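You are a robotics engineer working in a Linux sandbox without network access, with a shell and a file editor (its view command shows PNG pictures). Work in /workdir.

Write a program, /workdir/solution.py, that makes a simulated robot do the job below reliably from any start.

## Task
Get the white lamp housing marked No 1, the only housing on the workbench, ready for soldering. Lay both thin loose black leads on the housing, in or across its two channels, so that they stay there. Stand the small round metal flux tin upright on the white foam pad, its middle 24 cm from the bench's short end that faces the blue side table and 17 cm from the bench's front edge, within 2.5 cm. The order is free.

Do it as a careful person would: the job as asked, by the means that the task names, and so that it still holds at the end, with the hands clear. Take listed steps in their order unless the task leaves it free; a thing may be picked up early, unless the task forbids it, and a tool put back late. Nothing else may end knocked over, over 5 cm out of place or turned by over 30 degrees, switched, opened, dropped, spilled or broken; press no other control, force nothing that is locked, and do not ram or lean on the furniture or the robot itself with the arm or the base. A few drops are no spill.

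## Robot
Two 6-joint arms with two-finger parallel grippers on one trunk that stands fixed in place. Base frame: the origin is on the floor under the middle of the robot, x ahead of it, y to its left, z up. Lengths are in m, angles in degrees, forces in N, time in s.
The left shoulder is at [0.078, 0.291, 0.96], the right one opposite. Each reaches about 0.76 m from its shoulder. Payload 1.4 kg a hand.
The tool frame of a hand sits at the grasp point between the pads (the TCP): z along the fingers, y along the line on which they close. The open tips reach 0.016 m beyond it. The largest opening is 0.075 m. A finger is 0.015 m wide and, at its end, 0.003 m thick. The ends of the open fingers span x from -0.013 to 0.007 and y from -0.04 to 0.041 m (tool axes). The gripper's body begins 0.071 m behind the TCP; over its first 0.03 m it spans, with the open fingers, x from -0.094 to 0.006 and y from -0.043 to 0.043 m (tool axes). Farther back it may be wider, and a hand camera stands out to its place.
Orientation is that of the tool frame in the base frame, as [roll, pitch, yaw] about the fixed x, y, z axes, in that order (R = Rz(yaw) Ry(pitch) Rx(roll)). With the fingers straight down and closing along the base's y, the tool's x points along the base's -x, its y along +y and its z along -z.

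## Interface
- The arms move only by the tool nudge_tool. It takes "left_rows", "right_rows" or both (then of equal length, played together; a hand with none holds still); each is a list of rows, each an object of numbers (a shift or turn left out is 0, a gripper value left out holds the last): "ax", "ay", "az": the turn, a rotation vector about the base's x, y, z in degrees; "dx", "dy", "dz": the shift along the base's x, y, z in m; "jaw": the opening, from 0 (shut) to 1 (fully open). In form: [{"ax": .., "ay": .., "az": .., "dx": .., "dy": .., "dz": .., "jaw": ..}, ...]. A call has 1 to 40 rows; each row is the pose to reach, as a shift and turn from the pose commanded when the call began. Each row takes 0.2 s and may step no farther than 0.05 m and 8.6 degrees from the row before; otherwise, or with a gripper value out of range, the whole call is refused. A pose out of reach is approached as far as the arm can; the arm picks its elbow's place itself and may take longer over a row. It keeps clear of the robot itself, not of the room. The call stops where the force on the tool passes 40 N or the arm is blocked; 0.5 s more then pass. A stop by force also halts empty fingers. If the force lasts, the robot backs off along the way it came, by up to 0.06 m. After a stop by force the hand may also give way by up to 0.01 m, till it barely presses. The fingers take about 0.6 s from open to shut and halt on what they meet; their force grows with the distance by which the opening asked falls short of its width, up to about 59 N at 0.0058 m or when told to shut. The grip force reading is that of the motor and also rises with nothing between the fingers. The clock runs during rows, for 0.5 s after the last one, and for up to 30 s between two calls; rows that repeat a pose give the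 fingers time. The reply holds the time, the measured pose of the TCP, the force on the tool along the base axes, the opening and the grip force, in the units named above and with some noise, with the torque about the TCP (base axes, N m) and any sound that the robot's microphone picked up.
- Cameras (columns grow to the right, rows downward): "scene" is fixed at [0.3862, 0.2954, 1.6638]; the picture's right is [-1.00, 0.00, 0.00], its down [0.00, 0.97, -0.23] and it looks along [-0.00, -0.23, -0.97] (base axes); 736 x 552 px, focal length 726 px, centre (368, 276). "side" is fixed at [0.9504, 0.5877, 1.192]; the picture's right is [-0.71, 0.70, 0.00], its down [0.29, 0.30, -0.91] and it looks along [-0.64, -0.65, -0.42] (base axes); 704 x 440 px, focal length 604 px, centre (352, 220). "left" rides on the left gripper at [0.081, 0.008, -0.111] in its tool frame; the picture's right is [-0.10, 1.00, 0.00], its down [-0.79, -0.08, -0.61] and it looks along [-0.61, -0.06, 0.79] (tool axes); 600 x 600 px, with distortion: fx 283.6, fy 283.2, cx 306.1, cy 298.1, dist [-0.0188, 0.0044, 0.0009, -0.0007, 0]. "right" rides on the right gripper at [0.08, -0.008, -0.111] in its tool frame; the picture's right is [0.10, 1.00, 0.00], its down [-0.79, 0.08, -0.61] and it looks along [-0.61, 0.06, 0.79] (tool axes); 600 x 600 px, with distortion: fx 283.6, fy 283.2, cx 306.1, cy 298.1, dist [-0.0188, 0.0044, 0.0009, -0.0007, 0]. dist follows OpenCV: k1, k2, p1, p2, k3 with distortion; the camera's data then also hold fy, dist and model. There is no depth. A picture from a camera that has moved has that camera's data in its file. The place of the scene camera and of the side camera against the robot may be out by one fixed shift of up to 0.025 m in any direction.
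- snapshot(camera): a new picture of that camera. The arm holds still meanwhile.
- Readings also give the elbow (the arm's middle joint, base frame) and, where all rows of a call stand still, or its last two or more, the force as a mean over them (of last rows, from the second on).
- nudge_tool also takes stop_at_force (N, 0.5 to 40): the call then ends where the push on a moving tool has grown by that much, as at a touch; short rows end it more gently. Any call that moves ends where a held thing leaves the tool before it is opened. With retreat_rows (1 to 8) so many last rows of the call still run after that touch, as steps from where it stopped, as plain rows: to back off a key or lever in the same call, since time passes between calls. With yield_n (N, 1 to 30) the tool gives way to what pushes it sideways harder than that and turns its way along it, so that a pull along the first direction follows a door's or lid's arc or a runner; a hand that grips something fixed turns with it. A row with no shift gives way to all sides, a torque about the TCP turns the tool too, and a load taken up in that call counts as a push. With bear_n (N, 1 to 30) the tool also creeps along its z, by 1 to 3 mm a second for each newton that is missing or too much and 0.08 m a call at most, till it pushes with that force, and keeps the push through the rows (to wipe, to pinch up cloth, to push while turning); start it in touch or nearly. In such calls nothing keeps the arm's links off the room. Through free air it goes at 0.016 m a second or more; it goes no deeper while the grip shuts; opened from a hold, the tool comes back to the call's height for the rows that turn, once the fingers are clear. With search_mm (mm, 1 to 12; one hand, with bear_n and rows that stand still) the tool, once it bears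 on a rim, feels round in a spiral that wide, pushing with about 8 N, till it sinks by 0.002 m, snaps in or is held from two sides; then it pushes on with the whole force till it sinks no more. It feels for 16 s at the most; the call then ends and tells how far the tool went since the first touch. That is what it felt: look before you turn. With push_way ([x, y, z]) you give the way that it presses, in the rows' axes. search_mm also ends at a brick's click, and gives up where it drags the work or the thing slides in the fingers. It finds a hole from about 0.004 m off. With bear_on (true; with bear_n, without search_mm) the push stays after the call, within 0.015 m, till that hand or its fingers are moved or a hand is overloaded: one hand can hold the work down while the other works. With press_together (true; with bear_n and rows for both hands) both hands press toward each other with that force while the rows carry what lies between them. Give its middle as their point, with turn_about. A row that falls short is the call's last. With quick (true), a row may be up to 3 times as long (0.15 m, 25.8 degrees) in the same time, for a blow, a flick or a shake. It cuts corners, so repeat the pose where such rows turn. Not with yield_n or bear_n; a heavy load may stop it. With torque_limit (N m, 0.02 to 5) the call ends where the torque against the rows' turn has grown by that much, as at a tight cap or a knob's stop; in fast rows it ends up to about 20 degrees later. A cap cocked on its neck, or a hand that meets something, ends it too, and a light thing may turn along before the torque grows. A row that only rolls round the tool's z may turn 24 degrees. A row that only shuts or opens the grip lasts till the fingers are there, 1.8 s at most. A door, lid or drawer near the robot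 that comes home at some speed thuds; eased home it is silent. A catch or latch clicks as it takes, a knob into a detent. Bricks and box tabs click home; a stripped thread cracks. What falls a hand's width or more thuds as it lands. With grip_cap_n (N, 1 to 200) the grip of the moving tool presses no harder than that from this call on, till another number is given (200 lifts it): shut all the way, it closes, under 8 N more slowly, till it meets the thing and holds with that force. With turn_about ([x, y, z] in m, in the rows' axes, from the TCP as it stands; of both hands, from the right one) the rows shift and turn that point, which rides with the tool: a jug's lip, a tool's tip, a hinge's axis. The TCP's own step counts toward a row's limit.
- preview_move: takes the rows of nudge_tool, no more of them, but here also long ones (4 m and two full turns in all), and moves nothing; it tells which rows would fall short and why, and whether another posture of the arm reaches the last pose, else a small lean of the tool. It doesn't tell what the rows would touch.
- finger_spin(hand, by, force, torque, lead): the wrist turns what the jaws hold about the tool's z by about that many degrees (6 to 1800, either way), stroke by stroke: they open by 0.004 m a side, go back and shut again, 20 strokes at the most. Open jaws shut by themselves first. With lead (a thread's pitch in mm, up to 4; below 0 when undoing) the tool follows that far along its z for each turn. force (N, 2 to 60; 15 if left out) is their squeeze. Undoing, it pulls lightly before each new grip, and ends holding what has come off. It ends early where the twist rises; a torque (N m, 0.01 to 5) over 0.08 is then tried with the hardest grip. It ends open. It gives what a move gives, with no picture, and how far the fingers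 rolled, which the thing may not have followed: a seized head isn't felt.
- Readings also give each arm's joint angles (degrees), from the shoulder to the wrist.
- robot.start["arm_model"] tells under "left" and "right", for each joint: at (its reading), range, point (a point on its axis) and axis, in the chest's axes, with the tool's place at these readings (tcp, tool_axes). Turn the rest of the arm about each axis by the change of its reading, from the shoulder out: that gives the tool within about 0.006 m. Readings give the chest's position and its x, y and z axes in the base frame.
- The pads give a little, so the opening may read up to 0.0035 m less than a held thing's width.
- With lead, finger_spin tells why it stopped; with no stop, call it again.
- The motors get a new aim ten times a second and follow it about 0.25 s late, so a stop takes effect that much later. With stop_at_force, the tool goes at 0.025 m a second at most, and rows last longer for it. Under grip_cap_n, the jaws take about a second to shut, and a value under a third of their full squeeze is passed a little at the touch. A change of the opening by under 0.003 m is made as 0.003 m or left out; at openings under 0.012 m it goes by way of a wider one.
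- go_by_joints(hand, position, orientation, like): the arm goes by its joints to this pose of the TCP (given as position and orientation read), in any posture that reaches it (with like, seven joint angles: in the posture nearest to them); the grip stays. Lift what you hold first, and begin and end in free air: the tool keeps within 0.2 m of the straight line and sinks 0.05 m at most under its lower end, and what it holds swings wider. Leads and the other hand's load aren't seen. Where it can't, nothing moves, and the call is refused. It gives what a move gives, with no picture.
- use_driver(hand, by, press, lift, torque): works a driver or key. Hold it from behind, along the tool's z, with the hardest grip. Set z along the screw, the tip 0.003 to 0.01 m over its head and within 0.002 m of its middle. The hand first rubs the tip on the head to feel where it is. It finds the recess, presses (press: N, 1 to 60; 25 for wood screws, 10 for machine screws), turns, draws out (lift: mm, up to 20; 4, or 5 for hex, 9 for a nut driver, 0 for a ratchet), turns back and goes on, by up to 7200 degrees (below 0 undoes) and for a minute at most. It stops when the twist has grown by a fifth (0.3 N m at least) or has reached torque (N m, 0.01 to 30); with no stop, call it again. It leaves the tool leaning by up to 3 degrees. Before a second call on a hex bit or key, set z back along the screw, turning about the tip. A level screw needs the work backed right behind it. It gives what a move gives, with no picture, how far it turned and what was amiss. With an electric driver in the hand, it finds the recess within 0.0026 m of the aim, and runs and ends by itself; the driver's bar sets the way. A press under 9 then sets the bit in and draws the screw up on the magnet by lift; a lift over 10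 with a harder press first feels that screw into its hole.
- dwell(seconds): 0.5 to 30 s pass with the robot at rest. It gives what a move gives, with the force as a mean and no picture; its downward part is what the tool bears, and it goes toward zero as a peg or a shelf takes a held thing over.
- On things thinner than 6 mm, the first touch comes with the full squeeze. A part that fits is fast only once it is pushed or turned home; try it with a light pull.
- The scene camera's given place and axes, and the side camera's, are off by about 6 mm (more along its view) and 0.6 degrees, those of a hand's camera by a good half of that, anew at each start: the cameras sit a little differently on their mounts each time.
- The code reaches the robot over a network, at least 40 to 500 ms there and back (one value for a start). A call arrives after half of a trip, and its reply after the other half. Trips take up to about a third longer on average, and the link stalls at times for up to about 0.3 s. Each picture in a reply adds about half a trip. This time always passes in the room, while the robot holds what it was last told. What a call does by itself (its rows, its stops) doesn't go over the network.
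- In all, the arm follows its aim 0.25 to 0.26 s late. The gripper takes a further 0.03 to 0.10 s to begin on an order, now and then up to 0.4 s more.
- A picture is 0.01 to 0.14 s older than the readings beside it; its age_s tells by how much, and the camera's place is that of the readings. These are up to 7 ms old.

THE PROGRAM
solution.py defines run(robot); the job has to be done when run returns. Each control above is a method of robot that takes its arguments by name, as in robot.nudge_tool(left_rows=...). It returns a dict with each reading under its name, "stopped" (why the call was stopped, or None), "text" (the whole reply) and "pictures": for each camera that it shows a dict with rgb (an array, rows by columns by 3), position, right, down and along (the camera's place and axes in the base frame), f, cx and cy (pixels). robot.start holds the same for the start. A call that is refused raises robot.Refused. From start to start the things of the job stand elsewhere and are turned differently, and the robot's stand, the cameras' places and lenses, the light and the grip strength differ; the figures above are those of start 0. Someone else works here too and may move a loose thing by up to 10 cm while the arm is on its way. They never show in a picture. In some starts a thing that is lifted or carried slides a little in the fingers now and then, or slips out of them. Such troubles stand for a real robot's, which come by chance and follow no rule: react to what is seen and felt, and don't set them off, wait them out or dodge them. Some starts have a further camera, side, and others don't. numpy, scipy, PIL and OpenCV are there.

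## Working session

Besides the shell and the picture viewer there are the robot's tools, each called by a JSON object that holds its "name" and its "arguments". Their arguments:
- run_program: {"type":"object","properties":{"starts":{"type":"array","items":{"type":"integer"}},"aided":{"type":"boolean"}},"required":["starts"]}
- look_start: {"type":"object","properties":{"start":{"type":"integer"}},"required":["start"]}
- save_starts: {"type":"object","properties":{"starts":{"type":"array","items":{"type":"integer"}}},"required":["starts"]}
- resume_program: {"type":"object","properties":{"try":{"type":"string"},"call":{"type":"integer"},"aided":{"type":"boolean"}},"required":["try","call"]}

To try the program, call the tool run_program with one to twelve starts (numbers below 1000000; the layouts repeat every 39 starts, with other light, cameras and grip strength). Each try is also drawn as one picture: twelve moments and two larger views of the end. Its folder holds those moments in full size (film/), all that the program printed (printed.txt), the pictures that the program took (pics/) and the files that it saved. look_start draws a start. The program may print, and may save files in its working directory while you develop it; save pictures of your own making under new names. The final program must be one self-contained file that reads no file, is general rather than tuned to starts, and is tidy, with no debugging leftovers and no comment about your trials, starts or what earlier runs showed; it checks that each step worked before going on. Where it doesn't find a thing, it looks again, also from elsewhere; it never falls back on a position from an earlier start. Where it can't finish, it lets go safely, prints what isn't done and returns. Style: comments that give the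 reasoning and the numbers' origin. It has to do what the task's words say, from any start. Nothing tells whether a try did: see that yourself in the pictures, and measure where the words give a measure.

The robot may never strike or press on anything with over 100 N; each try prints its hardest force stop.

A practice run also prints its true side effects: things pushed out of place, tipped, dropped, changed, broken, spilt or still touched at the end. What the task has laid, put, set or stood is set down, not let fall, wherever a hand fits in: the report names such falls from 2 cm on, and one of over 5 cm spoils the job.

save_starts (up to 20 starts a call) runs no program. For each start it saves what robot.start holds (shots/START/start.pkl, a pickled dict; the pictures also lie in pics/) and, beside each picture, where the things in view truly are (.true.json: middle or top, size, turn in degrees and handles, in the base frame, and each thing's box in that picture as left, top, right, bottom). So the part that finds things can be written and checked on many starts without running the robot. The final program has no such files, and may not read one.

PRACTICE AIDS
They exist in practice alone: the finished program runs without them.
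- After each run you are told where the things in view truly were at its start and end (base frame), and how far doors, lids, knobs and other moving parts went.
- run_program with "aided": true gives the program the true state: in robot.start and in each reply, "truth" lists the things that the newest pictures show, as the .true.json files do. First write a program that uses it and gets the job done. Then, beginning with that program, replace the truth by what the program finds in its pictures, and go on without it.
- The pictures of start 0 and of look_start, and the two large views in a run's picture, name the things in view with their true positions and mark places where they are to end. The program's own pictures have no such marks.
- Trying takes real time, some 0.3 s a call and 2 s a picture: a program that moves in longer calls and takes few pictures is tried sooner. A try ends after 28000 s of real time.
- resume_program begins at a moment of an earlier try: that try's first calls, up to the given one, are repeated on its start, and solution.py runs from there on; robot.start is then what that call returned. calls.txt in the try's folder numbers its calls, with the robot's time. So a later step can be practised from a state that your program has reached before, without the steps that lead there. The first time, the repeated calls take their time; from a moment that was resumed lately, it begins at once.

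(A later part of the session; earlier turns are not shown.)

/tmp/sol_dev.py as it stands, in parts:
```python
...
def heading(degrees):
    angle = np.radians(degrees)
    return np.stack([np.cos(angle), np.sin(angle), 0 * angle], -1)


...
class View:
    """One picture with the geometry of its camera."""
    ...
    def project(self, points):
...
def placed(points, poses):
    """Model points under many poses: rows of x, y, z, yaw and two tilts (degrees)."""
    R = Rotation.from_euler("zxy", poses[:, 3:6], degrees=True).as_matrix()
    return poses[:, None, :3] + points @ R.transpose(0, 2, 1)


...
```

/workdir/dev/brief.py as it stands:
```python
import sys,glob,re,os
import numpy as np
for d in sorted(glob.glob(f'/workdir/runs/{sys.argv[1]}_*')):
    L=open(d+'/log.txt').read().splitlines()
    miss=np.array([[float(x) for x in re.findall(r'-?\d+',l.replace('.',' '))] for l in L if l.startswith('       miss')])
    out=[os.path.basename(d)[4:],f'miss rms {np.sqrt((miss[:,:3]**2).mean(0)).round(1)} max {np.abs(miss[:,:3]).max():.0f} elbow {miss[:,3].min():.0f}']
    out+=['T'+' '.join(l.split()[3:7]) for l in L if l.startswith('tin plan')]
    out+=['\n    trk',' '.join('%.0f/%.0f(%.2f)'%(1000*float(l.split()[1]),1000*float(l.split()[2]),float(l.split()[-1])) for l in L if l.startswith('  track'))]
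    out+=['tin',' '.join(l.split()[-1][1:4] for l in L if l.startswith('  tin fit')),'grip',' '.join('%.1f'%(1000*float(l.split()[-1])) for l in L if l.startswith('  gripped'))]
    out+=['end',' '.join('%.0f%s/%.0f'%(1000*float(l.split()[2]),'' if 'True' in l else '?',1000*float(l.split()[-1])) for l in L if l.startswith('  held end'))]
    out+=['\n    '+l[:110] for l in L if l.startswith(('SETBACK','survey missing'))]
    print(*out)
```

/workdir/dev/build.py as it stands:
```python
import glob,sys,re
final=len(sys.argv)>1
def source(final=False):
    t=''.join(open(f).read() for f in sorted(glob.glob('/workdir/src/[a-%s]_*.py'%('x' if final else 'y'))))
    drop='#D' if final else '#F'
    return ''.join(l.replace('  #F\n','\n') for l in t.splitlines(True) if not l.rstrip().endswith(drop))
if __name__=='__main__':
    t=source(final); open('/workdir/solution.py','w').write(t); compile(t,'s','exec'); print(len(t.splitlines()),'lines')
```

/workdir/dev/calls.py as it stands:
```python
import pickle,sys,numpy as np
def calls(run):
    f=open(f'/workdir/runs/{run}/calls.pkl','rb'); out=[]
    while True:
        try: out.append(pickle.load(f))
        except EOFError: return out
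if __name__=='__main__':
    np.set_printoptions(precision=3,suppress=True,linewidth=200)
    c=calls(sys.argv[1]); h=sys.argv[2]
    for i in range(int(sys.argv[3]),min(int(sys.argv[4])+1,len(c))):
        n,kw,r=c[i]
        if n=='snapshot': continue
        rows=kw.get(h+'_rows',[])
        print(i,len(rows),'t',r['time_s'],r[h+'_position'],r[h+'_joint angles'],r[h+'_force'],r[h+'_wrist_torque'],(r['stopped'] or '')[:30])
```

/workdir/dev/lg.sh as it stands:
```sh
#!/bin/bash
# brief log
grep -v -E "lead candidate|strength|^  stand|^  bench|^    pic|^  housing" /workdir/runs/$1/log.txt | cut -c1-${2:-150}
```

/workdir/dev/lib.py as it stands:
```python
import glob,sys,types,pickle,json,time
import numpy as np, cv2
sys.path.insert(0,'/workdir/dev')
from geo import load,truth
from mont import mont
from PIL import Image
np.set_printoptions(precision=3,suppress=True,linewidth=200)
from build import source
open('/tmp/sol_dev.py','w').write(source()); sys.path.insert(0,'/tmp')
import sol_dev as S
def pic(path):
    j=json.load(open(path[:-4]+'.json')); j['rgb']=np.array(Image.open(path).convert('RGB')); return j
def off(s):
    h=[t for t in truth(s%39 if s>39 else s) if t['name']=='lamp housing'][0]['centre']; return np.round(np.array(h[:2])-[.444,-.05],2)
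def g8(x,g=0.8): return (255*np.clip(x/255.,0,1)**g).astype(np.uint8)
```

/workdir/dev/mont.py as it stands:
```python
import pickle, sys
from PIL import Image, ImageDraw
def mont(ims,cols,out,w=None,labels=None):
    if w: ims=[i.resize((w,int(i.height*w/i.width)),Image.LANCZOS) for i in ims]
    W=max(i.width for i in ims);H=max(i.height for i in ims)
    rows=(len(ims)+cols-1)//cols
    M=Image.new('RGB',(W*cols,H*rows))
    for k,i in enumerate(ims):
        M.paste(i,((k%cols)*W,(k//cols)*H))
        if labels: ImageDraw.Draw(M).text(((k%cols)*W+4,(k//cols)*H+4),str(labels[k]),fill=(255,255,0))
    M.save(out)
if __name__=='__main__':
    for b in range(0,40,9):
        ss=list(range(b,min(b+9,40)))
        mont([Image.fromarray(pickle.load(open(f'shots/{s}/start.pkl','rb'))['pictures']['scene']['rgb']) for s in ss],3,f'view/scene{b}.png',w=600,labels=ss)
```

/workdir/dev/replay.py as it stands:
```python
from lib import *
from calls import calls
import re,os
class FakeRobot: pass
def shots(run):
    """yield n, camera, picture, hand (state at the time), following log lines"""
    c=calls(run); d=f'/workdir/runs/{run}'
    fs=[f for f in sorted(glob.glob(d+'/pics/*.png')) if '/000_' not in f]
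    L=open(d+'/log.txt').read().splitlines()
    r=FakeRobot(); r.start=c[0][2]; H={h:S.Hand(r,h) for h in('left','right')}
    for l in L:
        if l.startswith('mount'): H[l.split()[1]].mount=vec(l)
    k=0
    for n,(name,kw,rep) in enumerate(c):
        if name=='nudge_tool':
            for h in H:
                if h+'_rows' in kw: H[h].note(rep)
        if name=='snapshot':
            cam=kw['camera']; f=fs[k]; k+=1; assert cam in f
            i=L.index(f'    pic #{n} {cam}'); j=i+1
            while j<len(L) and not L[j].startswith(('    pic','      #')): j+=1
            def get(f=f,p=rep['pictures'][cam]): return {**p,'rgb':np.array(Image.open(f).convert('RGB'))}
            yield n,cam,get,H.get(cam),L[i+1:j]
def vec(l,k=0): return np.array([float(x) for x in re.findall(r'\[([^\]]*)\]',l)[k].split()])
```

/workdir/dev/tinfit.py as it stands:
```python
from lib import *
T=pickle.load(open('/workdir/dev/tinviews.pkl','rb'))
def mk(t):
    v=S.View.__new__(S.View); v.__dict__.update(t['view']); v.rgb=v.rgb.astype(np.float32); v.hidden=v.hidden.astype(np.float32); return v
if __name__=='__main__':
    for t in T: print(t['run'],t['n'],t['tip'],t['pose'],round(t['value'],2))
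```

```bash
cd /workdir && python3 dev/build.py; python3 dev/brief.py 018 | grep -v SETBACK; python3 dev/resurvey.py '018_start111,018_start116' 1,2,3,4,5,6,8,11
```

```text
1280 lines
start111 miss rms [1.6 1.9 2.9] max 10 elbow 41 Tright 1 (36, 49) Tright 1 (78, 49) Tright 1 (54, 49) Tright 1 (36, 49) Tright -1 (12, 49) Tright 1 (78, 49) Tright 1 (36, 46) 
    trk -10/-4(1.00) 7/0(1.00) 0/0(1.00) 7/-1(1.00) 0/0(1.00) 5/2(0.98) 5/1(1.00) -7/2(1.00) tin .66 .68 .74 .59 .53 .55 .54 .51 .57 .61 .56 .56 .54 .58 .61 .56 grip 2.7 2.7 0.0 2.5 2.9 0.0 0.0 end 68/70 0?/70 52/58 
start112 miss rms [1.1 1.3 2.4] max 8 elbow 33 Tright 1 (48, 49) Tleft -1 (-42, 31) 
    trk -5/3(1.00) 0/-2(1.00) 0/-5(1.00) 3/-0(1.00) 10/4(1.00) -3/-1(0.98) -15/-5(0.95) 8/0(0.95) 0/5(1.00) -2/0(0.99) 30/13(0.95) 10/0(0.71) -5/-5(0.98) 2/1(0.97) tin .68 .72 .71 .60 .64 .69 grip 2.4 2.6 0.0 2.6 2.4 4.6 0.0 2.7 3.7 end 54/58 42/58 0?/58 58/58 0?/70 
start113 miss rms [1.8 1.7 4.4] max 20 elbow 32 Tright 1 (42, 49) Tleft 1 (-36, 49) 
    trk 5/-9(1.00) 7/-3(1.00) 0/-4(1.00) 2/-2(1.00) -5/-3(1.00) 7/-4(1.00) tin .67 .71 .69 .59 .60 .61 grip 2.5 2.4 2.5 4.5 3.7 end 48/58 58/58 44/58 
start114 miss rms [1.6 1.6 2.8] max 6 elbow 35 Tright 1 (42, 49) Tleft 1 (-6, 34) 
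    trk 0/-5(1.00) 0/-3(1.00) -5/-4(0.99) 10/-4(0.99) tin .69 .73 .76 .60 .63 .69 grip 2.7 2.5 3.8 4.0 end 52/58 78/82 
start115 miss rms [1.5 2.5 2.3] max 11 elbow 48 Tright 1 (36, 49) Tleft 1 (-12, 28) 
    trk -5/-3(1.00) 2/-2(1.00) 5/3(1.00) 2/2(1.00) tin .65 .65 .71 .58 .62 .58 grip 2.6 2.6 3.3 2.0 end 70/70 62/70 
start116 miss rms [1.6 1.6 3.6] max 11 elbow 30 Tright 1 (42, 49) Tleft 1 (-24, 43) Tleft -1 (-78, 46) Tleft 1 (-54, 49) Tleft 1 (-24, 46) Tleft -1 (-78, 49) Tleft 1 (-24, 43) 
    trk 0/-4(1.00) 2/-1(1.00) -5/-4(1.00) 7/-1(1.00) -20/-27(0.66) 0/-8(0.22) 30/-8(0.41) 5/-4(0.30) 30/-11(0.44) 5/-20(0.71) 10/8(0.22) 0/1(1.00) 0/0(1.00) 0/-5(1.00) 0/-2(1.00) tin .69 .73 .76 .58 .54 .57 .50 .55 .50 .58 .55 .49 .57 .50 .59 .53 grip 2.6 11.4 0.0 0.0 2.4 11.4 3.7 end 46/58 74/70 
start117 miss rms [1.6 1.4 3. ] max 8 elbow 36 Tright 1 (36, 49) Tleft 1 (6, 34) 
    trk -5/-9(1.00) -2/-2(1.00) 10/1(1.00) -2/2(1.00) tin .67 .67 .70 .62 .65 .68 grip 2.3 2.6 3.2 3.8 end 72/70 68/70 
start118 miss rms [1.6 1.4 2.9] max 8 elbow 40 Tright 1 (48, 49) 
    trk 0/-1(1.00) 0/0(1.00) 5/0(1.00) -2/3(1.00) tin .71 .74 .75 grip 2.5 2.5 3.9 end 58/70 60/58 
018_start111 0+2(144,z0)(130,z0) 0+2(143,z0)(130,z0) 1+1(145,z0) 1+1(145,z0) 2+0 2+0 2+0 2+0 2+0 2+0 2+0 2+0 2.8s
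018_start116 0+2(139,z0)(126,z0) 0+2(139,z0)(90,z49) 0+3(139,z0)(110,z49)(108,z49) 0+3(139,z49)(139,z0)(121,z49) 0+3(139,z49)(139,z0)(121,z49) 0+3(139,z49)(141,z0)(121,z49) 0+3(139,z49)(139,z0)(121,z49) 0+3(139,z0)(91,z49)(87,z49) 1+3(91,z49)(81,z49)(82,z49) 2+0 2+0 2+0 2+0 2+0 2+0 2+0 2+0 2.7s
```

View /workdir/view/a.png

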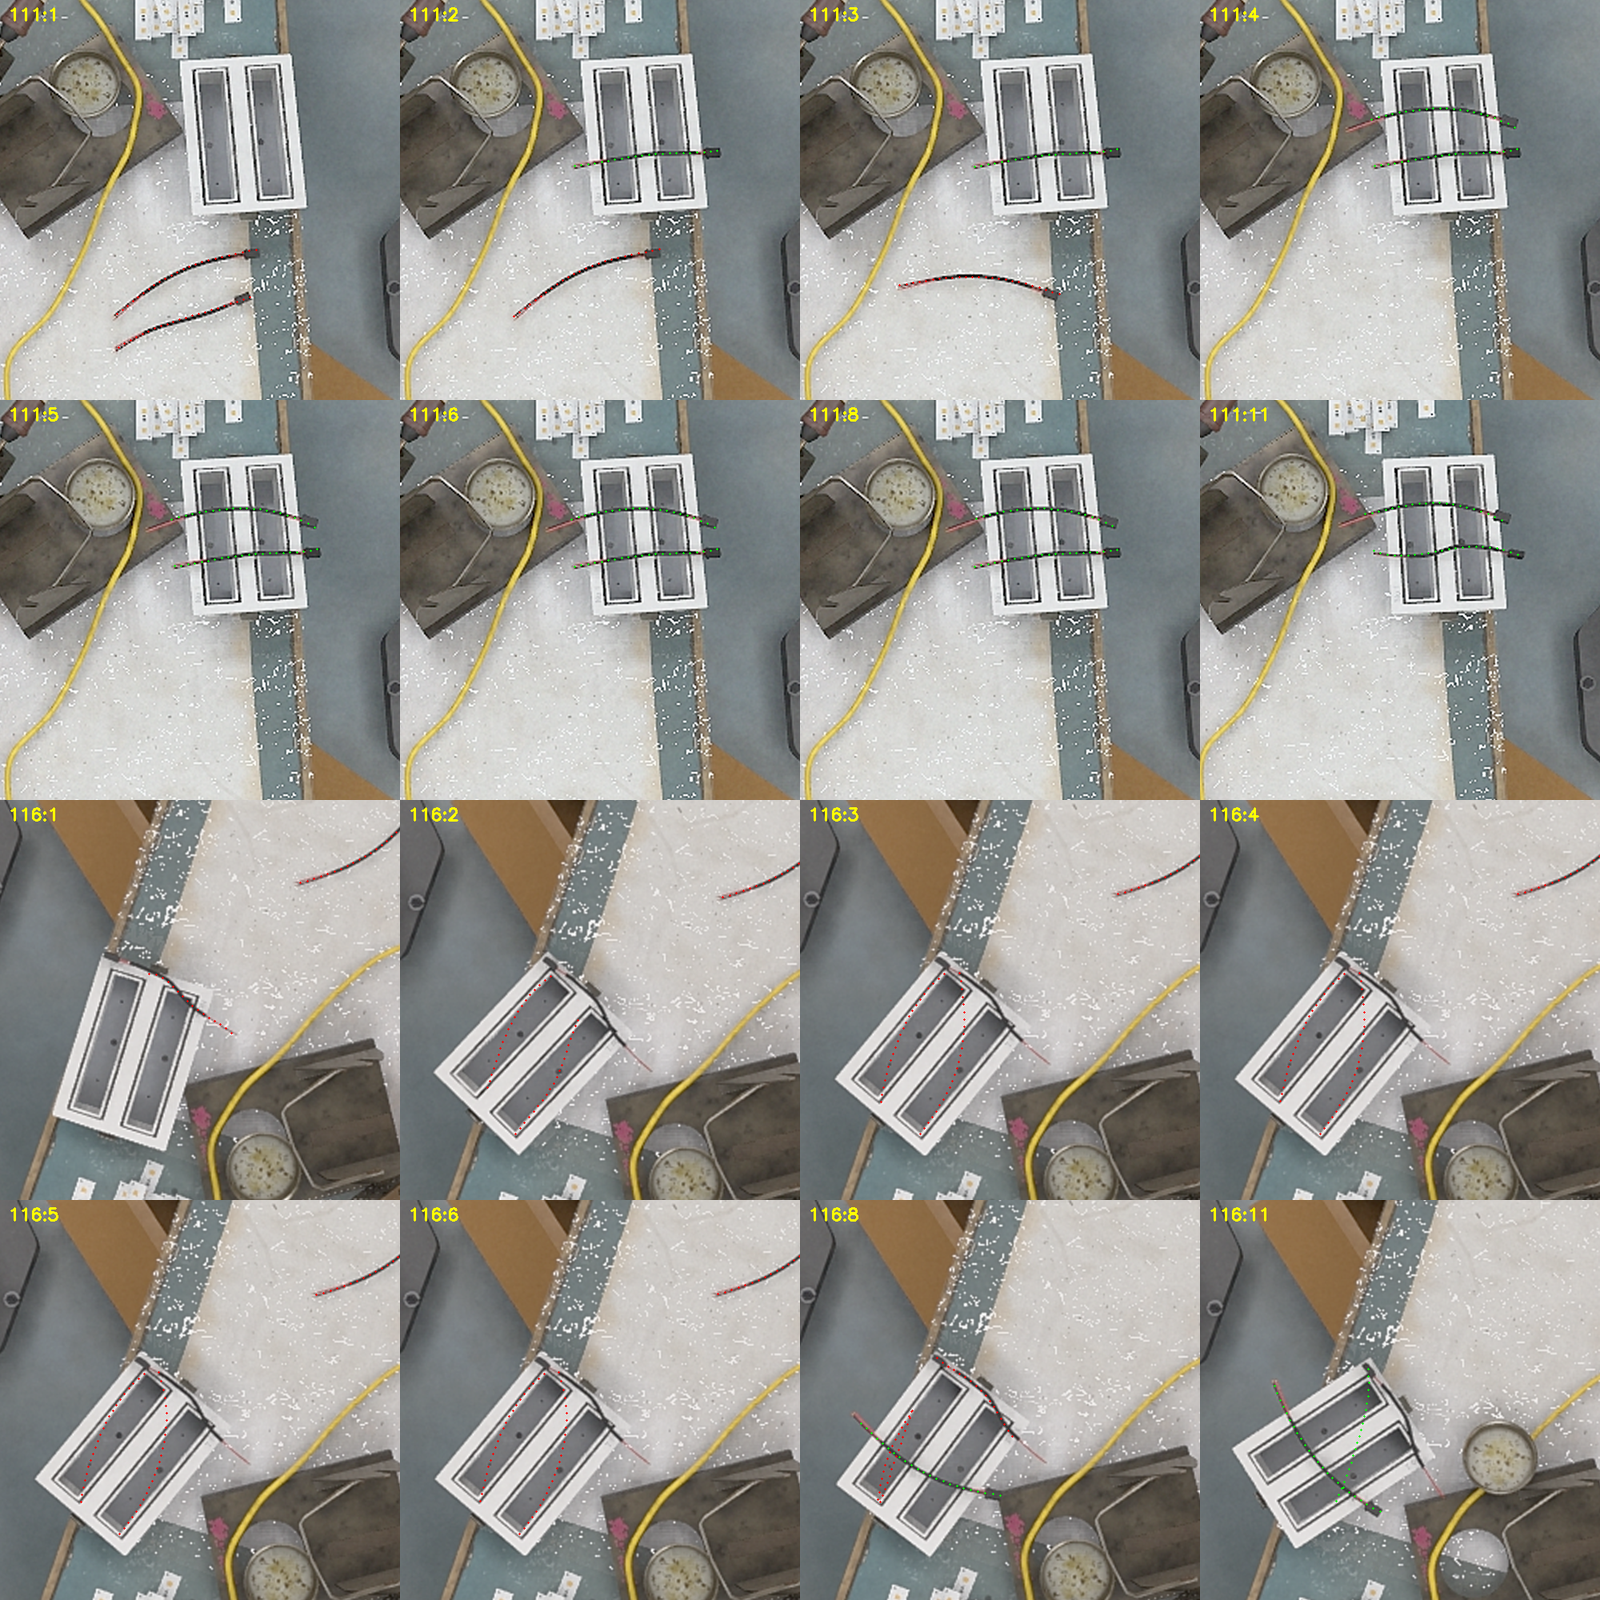

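```bash
cd /workdir && dev/lg.sh 018_start111 135 | grep -v "miss" | awk '/^tin plan/{f=1} f' | head -70; cat dev/show.py; ls runs/018_start111/pics | tail -32 | tr '\n' ' '
```

```text
tin plan 3.927 right 1 (36, 49) [0.5753 0.1331 0.785] (36, 49)
 travel right to [0.5942 -0.1011 0.9] heights [0.99 0.98 0.97 0.95 0.94 0.93 0.93]
      #92 t203 r [0.5914 -0.0981 0.8994] aim [-0. -0.001 -0.01] F [2. 0. 3.] op 0.021 
  tin candidate [0.6184 -0.1182] 0.4634 1
  tin fit [0.6298 -0.1132 0.7883 0. -1.358 3.581] 0.6619
      #94 t208 r [0.6023 -0.0961 0.8402] aim [-0.002 0. -0.012] F [-1. 1. 1.] op 0.021 
  tin fit [0.6308 -0.1141 0.7882 0. -0.6489 3.2083] 0.6846
      #96 t210 r [0.6139 -0.0902 0.8037] aim [0. 0.002 -0.005] F [-8. -3. 2.] op 0.021 
  tin fit [0.6374 -0.1095 0.7864 0. -1.6038 2.4096] 0.7418
      #98 t213 r [0.6197 -0.0867 0.7772] aim [0.001 0.002 -0.005] F [-7. -4. 1.] op 0.021 
  at depth [-0.0003 -0.0003 0.0007]
      #100 t215 r [0.625 -0.0846 0.7816] aim [-0.004 0. -0.009] F [-2. -2. 1.] op 0.0029 
  gripped 0.0029
      #101 t216 r [0.6259 -0.0852 0.7964] aim [0.002 0.003 0.014] F [-2. -0. -4.] op 0.0027 
      #102 t219 r [0.6111 -0.0959 0.8091] aim [0.001 -0.001 0.008] F [1. 0. -0.] op 0 stopped in row 3 (right hand): the held thing lef
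SETBACK the thing slipped from the fingers
      #103 t220 r [0.6111 -0.0959 0.8091] aim [-0. -0. -0.] F [0. 2. 0.] op 0 
      #104 t221 r [0.6108 -0.0959 0.8089] aim [0. -0. 0.] F [-1. 0. -0.] op 0.021 
      #105 t223 r [0.6134 -0.0957 0.8555] aim [0. 0.001 0.009] F [-2. 0. -3.] op 0.021 
 travel right to [0.2196 -0.54 0.9989] heights [0.91 0.93 0.91 0.93 0.95 0.97 0.99]
      #106 t229 r [0.2184 -0.5369 0.998] aim [-0.002 -0.001 0.003] F [1. -1. 1.] op 0.021 
  tin candidate [0.6147 -0.1041] 0.5167 0.9999
survey housing [0.4876 -0.0545 0.811 91.7891 0. 0.] tin [0.6147 -0.1041 0.795] goal [0.6053 0.1631] loose () laid ([0.4855 -0.0318 0.81
tin plan 8.664 right 1 (78, 49) [0.5753 0.1331 0.785] (33, 49)
 travel right to [0.5822 -0.1176 0.9] heights [1. 0.99 0.98 0.96 0.95 0.94 0.93 0.92]
      #108 t247 r [0.5819 -0.1208 0.9028] aim [-0. 0.006 0.003] F [6. 0. 0.] op 0.021 
  tin candidate [0.6132 -0.0981] 0.3447 0.8178
  tin fit [0.6109 -0.1152 0.7926 0. 2.3926 -4.3378] 0.5987
      #110 t253 r [0.5781 -0.1176 0.8375] aim [-0.001 0.003 -0.006] F [-1. -0. 2.] op 0.021 
  tin fit [0.6057 -0.1454 0.8011 0. 0.2635 1.9781] 0.5356
SETBACK the tin isn't where it was
      #112 t255 r [0.5782 -0.1182 0.8369] aim [-0. 0.001 0.001] F [-3. 0. -1.] op 0.021 
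      #113 t256 r [0.5782 -0.1182 0.8369] aim [-0. 0.001 0.001] F [-2. -0. -1.] op 0.021 
      #114 t258 r [0.5778 -0.1179 0.8812] aim [0.002 0.001 0.011] F [-0. -0. -3.] op 0.021 
 travel right to [0.2196 -0.54 0.9989] heights [0.92 0.93 0.92 0.93 0.95 0.97 0.98 1.]
      #115 t265 r [0.2211 -0.5386 1.0014] aim [-0.005 0.001 -0.] F [3. -2. 2.] op 0.021 
  tin candidate [0.6147 -0.1042] 0.5169 1
survey housing [0.4876 -0.0545 0.811 91.7675 0. 0.] tin [0.6147 -0.1042 0.795] goal [0.6053 0.1631] loose () laid ([0.4855 -0.0318 0.81
tin plan 9.425 right 1 (54, 49) [0.5753 0.1331 0.785] (39, 49)
 travel right to [0.5795 -0.1033 0.9] heights [1. 0.99 0.97 0.96 0.94 0.93 0.92]
      #117 t280 r [0.5782 -0.1024 0.8974] aim [-0.002 0.001 -0.008] F [-4. -1. 2.] op 0.021 
  tin candidate [0.6082 -0.1188] 0.4638 0.8548
  tin fit [0.6011 -0.1192 0.7986 0. -5.842 -4.8484] 0.5506
      #119 t286 r [0.5728 -0.1138 0.8423] aim [-0.003 0. -0.007] F [4. 1. 1.] op 0.021 
  tin fit [0.6004 -0.1166 0.8052 0. -3.729 -3.3674] 0.5439
SETBACK the tin isn't where it was
      #121 t288 r [0.5728 -0.1135 0.842] aim [-0. -0. 0.] F [-0. -1. -1.] op 0.021 
      #122 t289 r [0.5728 -0.1136 0.8419] aim [-0. -0. 0.] F [0. 0. -1.] op 0.021 
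      #123 t291 r [0.574 -0.1145 0.8891] aim [0.001 0.001 0.008] F [-4. 0. -2.] op 0.021 
 travel right to [0.2196 -0.54 0.9989] heights [0.89 0.93 0.93 0.95 0.96 0.98 1.]
      #124 t297 r [0.2199 -0.5416 1.0003] aim [-0.004 0.004 0.001] F [2. -3. 3.] op 0.021 
  tin candidate [0.6148 -0.1041] 0.5172 0.9992
survey housing [0.4876 -0.0545 0.811 91.7662 0. 0.] tin [0.6148 -0.1041 0.795] goal [0.6053 0.1631] loose () laid ([0.4855 -0.0319 0.81
tin plan 10.15 right 1 (36, 49) [0.5753 0.1331 0.785] (36, 49)
 travel right to [0.5816 -0.0924 0.9] heights [1. 0.99 0.97 0.96 0.94 0.93 0.91]
      #126 t311 r [0.5814 -0.0892 0.8998] aim [-0.003 -0.001 -0.01] F [0. -0. 1.] op 0.021 
  tin candidate [0.6022 -0.1163] 0.408 0.9575
  tin fit [0.6084 -0.1103 0.7907 0. -7.3173 -1.3168] 0.5133
SETBACK the tin isn't where it was
      #128 t315 r [0.581 -0.0895 0.8993] aim [0. 0. 0.001] F [-4. -2. -0.] op 0.021 
      #129 t316 r [0.5811 -0.0894 0.8994] aim [0. 0. 0.] F [-4. -2. -1.] op 0.021 
      #130 t318 r [0.5814 -0.09 0.9429] aim [0.001 0.001 0.012] F [-3. -1. -3.] op 0.021 
 travel right to [0.2196 -0.54 0.9989] heights [0.95 0.95 0.96 0.97 0.98 0.99 1.]
      #131 t323 r [0.219 -0.5386 1.0008] aim [-0.003 0.001 0.001] F [2. -3. 1.] op 0.021 
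  tin candidate [0.6147 -0.1041] 0.515 0.9997
survey housing [0.4876 -0.0545 0.811 91.7417 0. 0.] tin [0.6147 -0.1041 0.795] goal [0.6053 0.1631] loose () laid ([0.4863 -0.0319 0.81
tin plan 9.858 right -1 (12, 49) [0.5753 0.1331 0.785] (12, 49)
 travel right to [0.6012 -0.1366 0.9] heights [1. 0.99 0.97 0.96 0.94 0.93 0.93]
      #133 t339 r [0.6014 -0.1349 0.8987] aim [-0.003 -0.001 -0.009] F [-0. -0. 3.] op 0.021 
  tin candidate [0.5977 -0.1176] 0.4861 0.9592
import pickle,sys,glob
sys.path.insert(0,'/workdir/dev')
from mont import mont
from PIL import Image
# usage: show.py run cam(s) cols width [first last]
run,cams,cols,w=sys.argv[1],sys.argv[2].split(','),int(sys.argv[3]),int(sys.argv[4])
fs=[f for f in sorted(glob.glob(f'/workdir/runs/{run}/pics/*.png')) if f.split('_')[-1][:-4] in cams and '/000_' not in f]
if len(sys.argv)>5: fs=fs[int(sys.argv[5]):int(sys.argv[6])]
mont([Image.open(f) for f in fs],cols,'/workdir/view/a.png',w=w,labels=[f.split('/')[-1] for f in fs])
155_scene.json 155_scene.png 157_right.json 157_right.png 163_scene.json 163_scene.png 165_right.json 165_right.png 168_right.json 168_right.png 170_right.json 170_right.png 172_right.json 172_right.png 178_scene.json 178_scene.png 180_right.json 180_right.png 182_right.json 182_right.png 188_scene.json 188_scene.png 190_right.json 190_right.png 192_right.json 192_right.png 194_right.json 194_right.png 197_right.json 197_right.png 203_scene.json 203_scene.png 
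```

```bash
cd /workdir && cat > dev/tinov.py <<'E'
# usage: tinov.py RUN first last : logged tin fits drawn in the hand pictures
from replay import *
ims=[];lab=[]
for run in sys.argv[1].split(','):
  for n,cam,g,h,l in shots(run):
    f=[x for x in l if x.startswith('  tin fit')]
    if not f: continue
    pose=vec(f[0]); v=S.View(g(),-h.R@h.mount-h.bias)
    im=cv2.resize(g8(v.rgb,0.7),None,fx=2,fy=2,interpolation=cv2.INTER_CUBIC)
    ring=S.heading(np.arange(0,360,10.0))
    for pts,c in ((S.TIN_RADIUS*ring,(0,255,0)),((S.TIN_RADIUS-.002)*ring-S.TIN_HEIGHT*S.UP,(255,0,0))):
        for p in v.project(S.placed(pts,pose[None])[0]): cv2.circle(im,tuple(np.int32(2*p+0.5)),1,c,-1)
    c=np.int32(2*v.project(pose[:3])); im=np.pad(im,((200,200),(200,200),(0,0)))
    ims.append(Image.fromarray(im[c[1]:c[1]+400,c[0]:c[0]+400])); lab.append(f'{run[9:]}#{n} {f[0].split()[-1][:4]} t{pose[4]:.0f},{pose[5]:.0f}')
a,b=int(sys.argv[2]),int(sys.argv[3])
mont(ims[a:b],5,'/workdir/view/a.png',w=360,labels=lab[a:b])
E
cd dev && python3 tinov.py 018_start111 1 16
```

```text
(no output)
```

View /workdir/view/a.png

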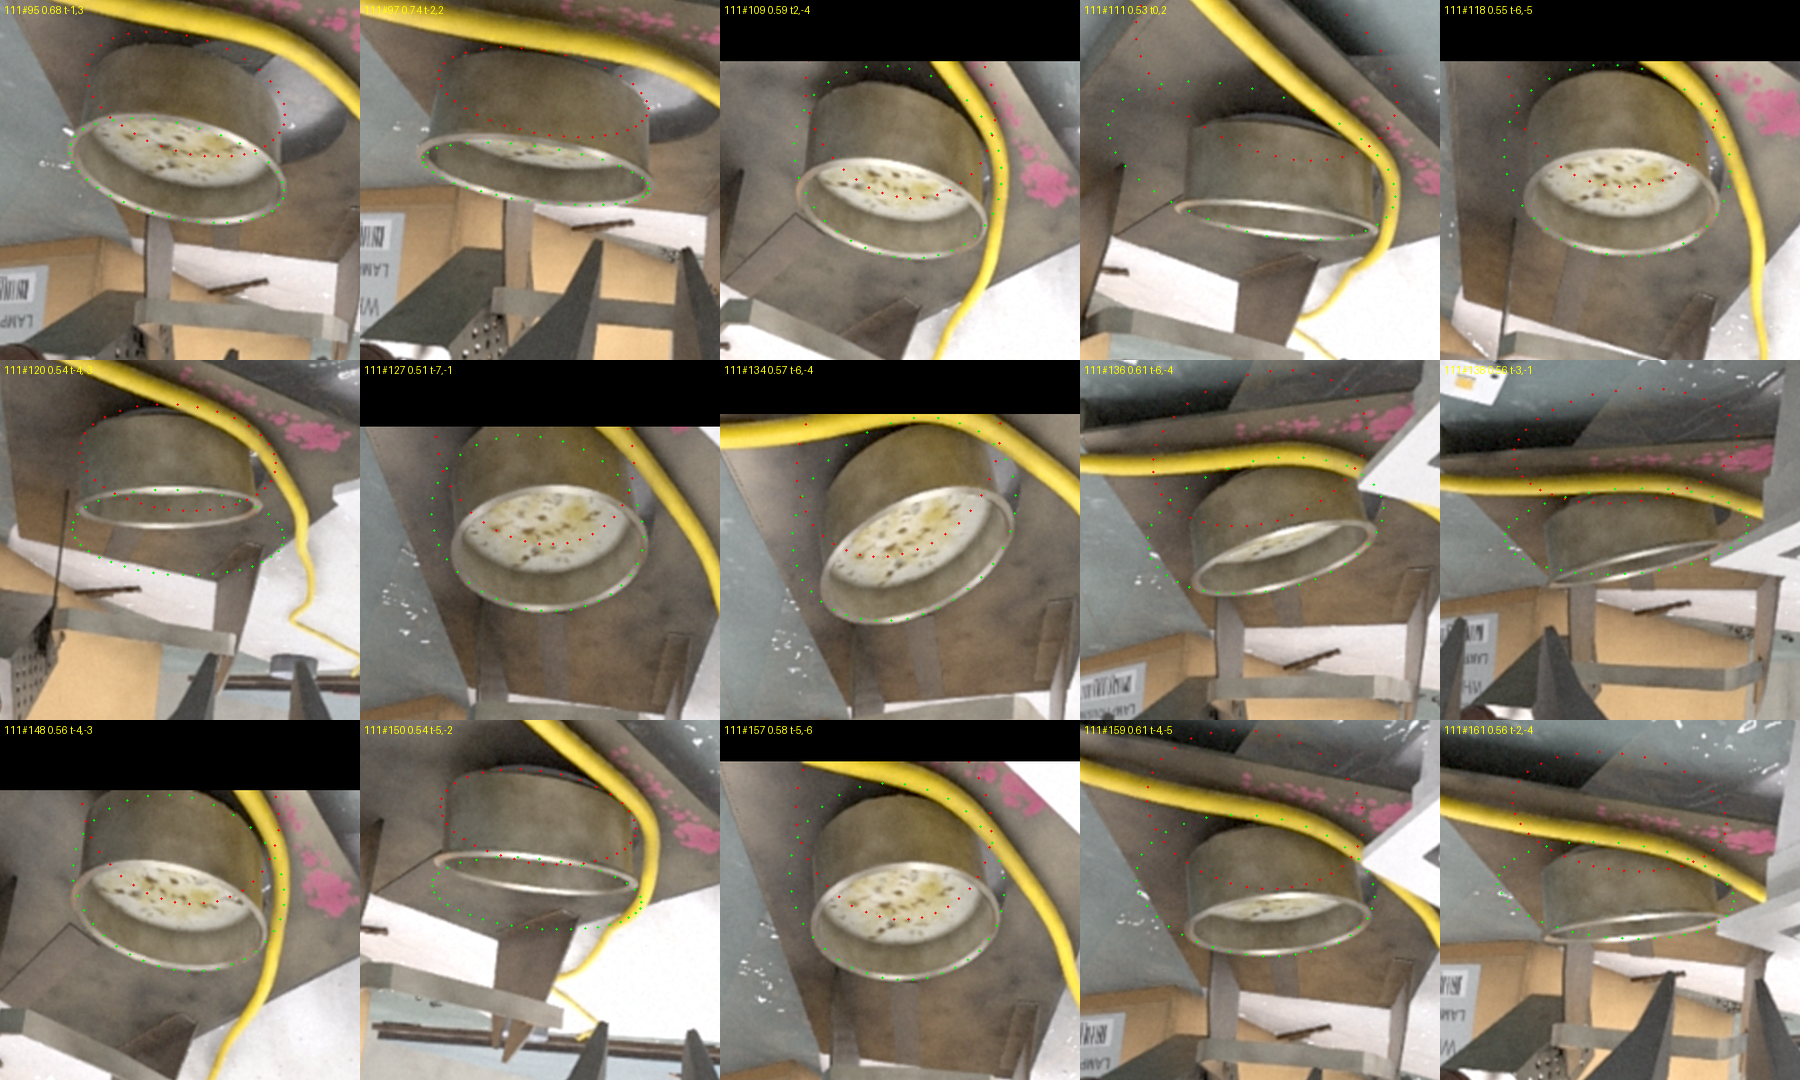

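```bash
cd /workdir && cat dev/tintest.py; ls dev/*.pkl; cd dev; python3 tinov.py 018_start116,018_start115,018_start113 3 30
```

```text
from tinfit import *
rng=np.random.default_rng(1)
bad=0; N=0; vals=[]
for t in T:
    if t['tip'][2]<0.83 or (t['run']=='012_start28' and t['n'] in (70,72)): continue
    ref=t['pose'][:3].copy()
    if t['run']=='012_start28' and t['n']==68: ref=np.array([0.592,-0.105,0.803])
    nominal=0.795 if ref[1]<0 else 0.785
    v=mk(t); row=[]
    for k in range(3):
        a=rng.uniform(0,360); g=np.r_[ref[:2]+rng.uniform(0.01,0.04)*S.heading(a)[:2],nominal]
        pose,val=S.track_tin(v,g,0.012); e=np.linalg.norm(pose[:3]-ref); N+=1; bad+=e>0.008
        row.append('%.0f(%.2f)'%(e*1000,val)); vals.append(val)
    if max(float(r.split('(')[0]) for r in row)>4: print(t['run'],t['n'],*row,pose)
print(bad,N,np.percentile(vals,[0,5,50]))
dev/ba.pkl
dev/cal.pkl
dev/shifts.pkl
dev/tinviews.pkl
dev/tracks.pkl
```

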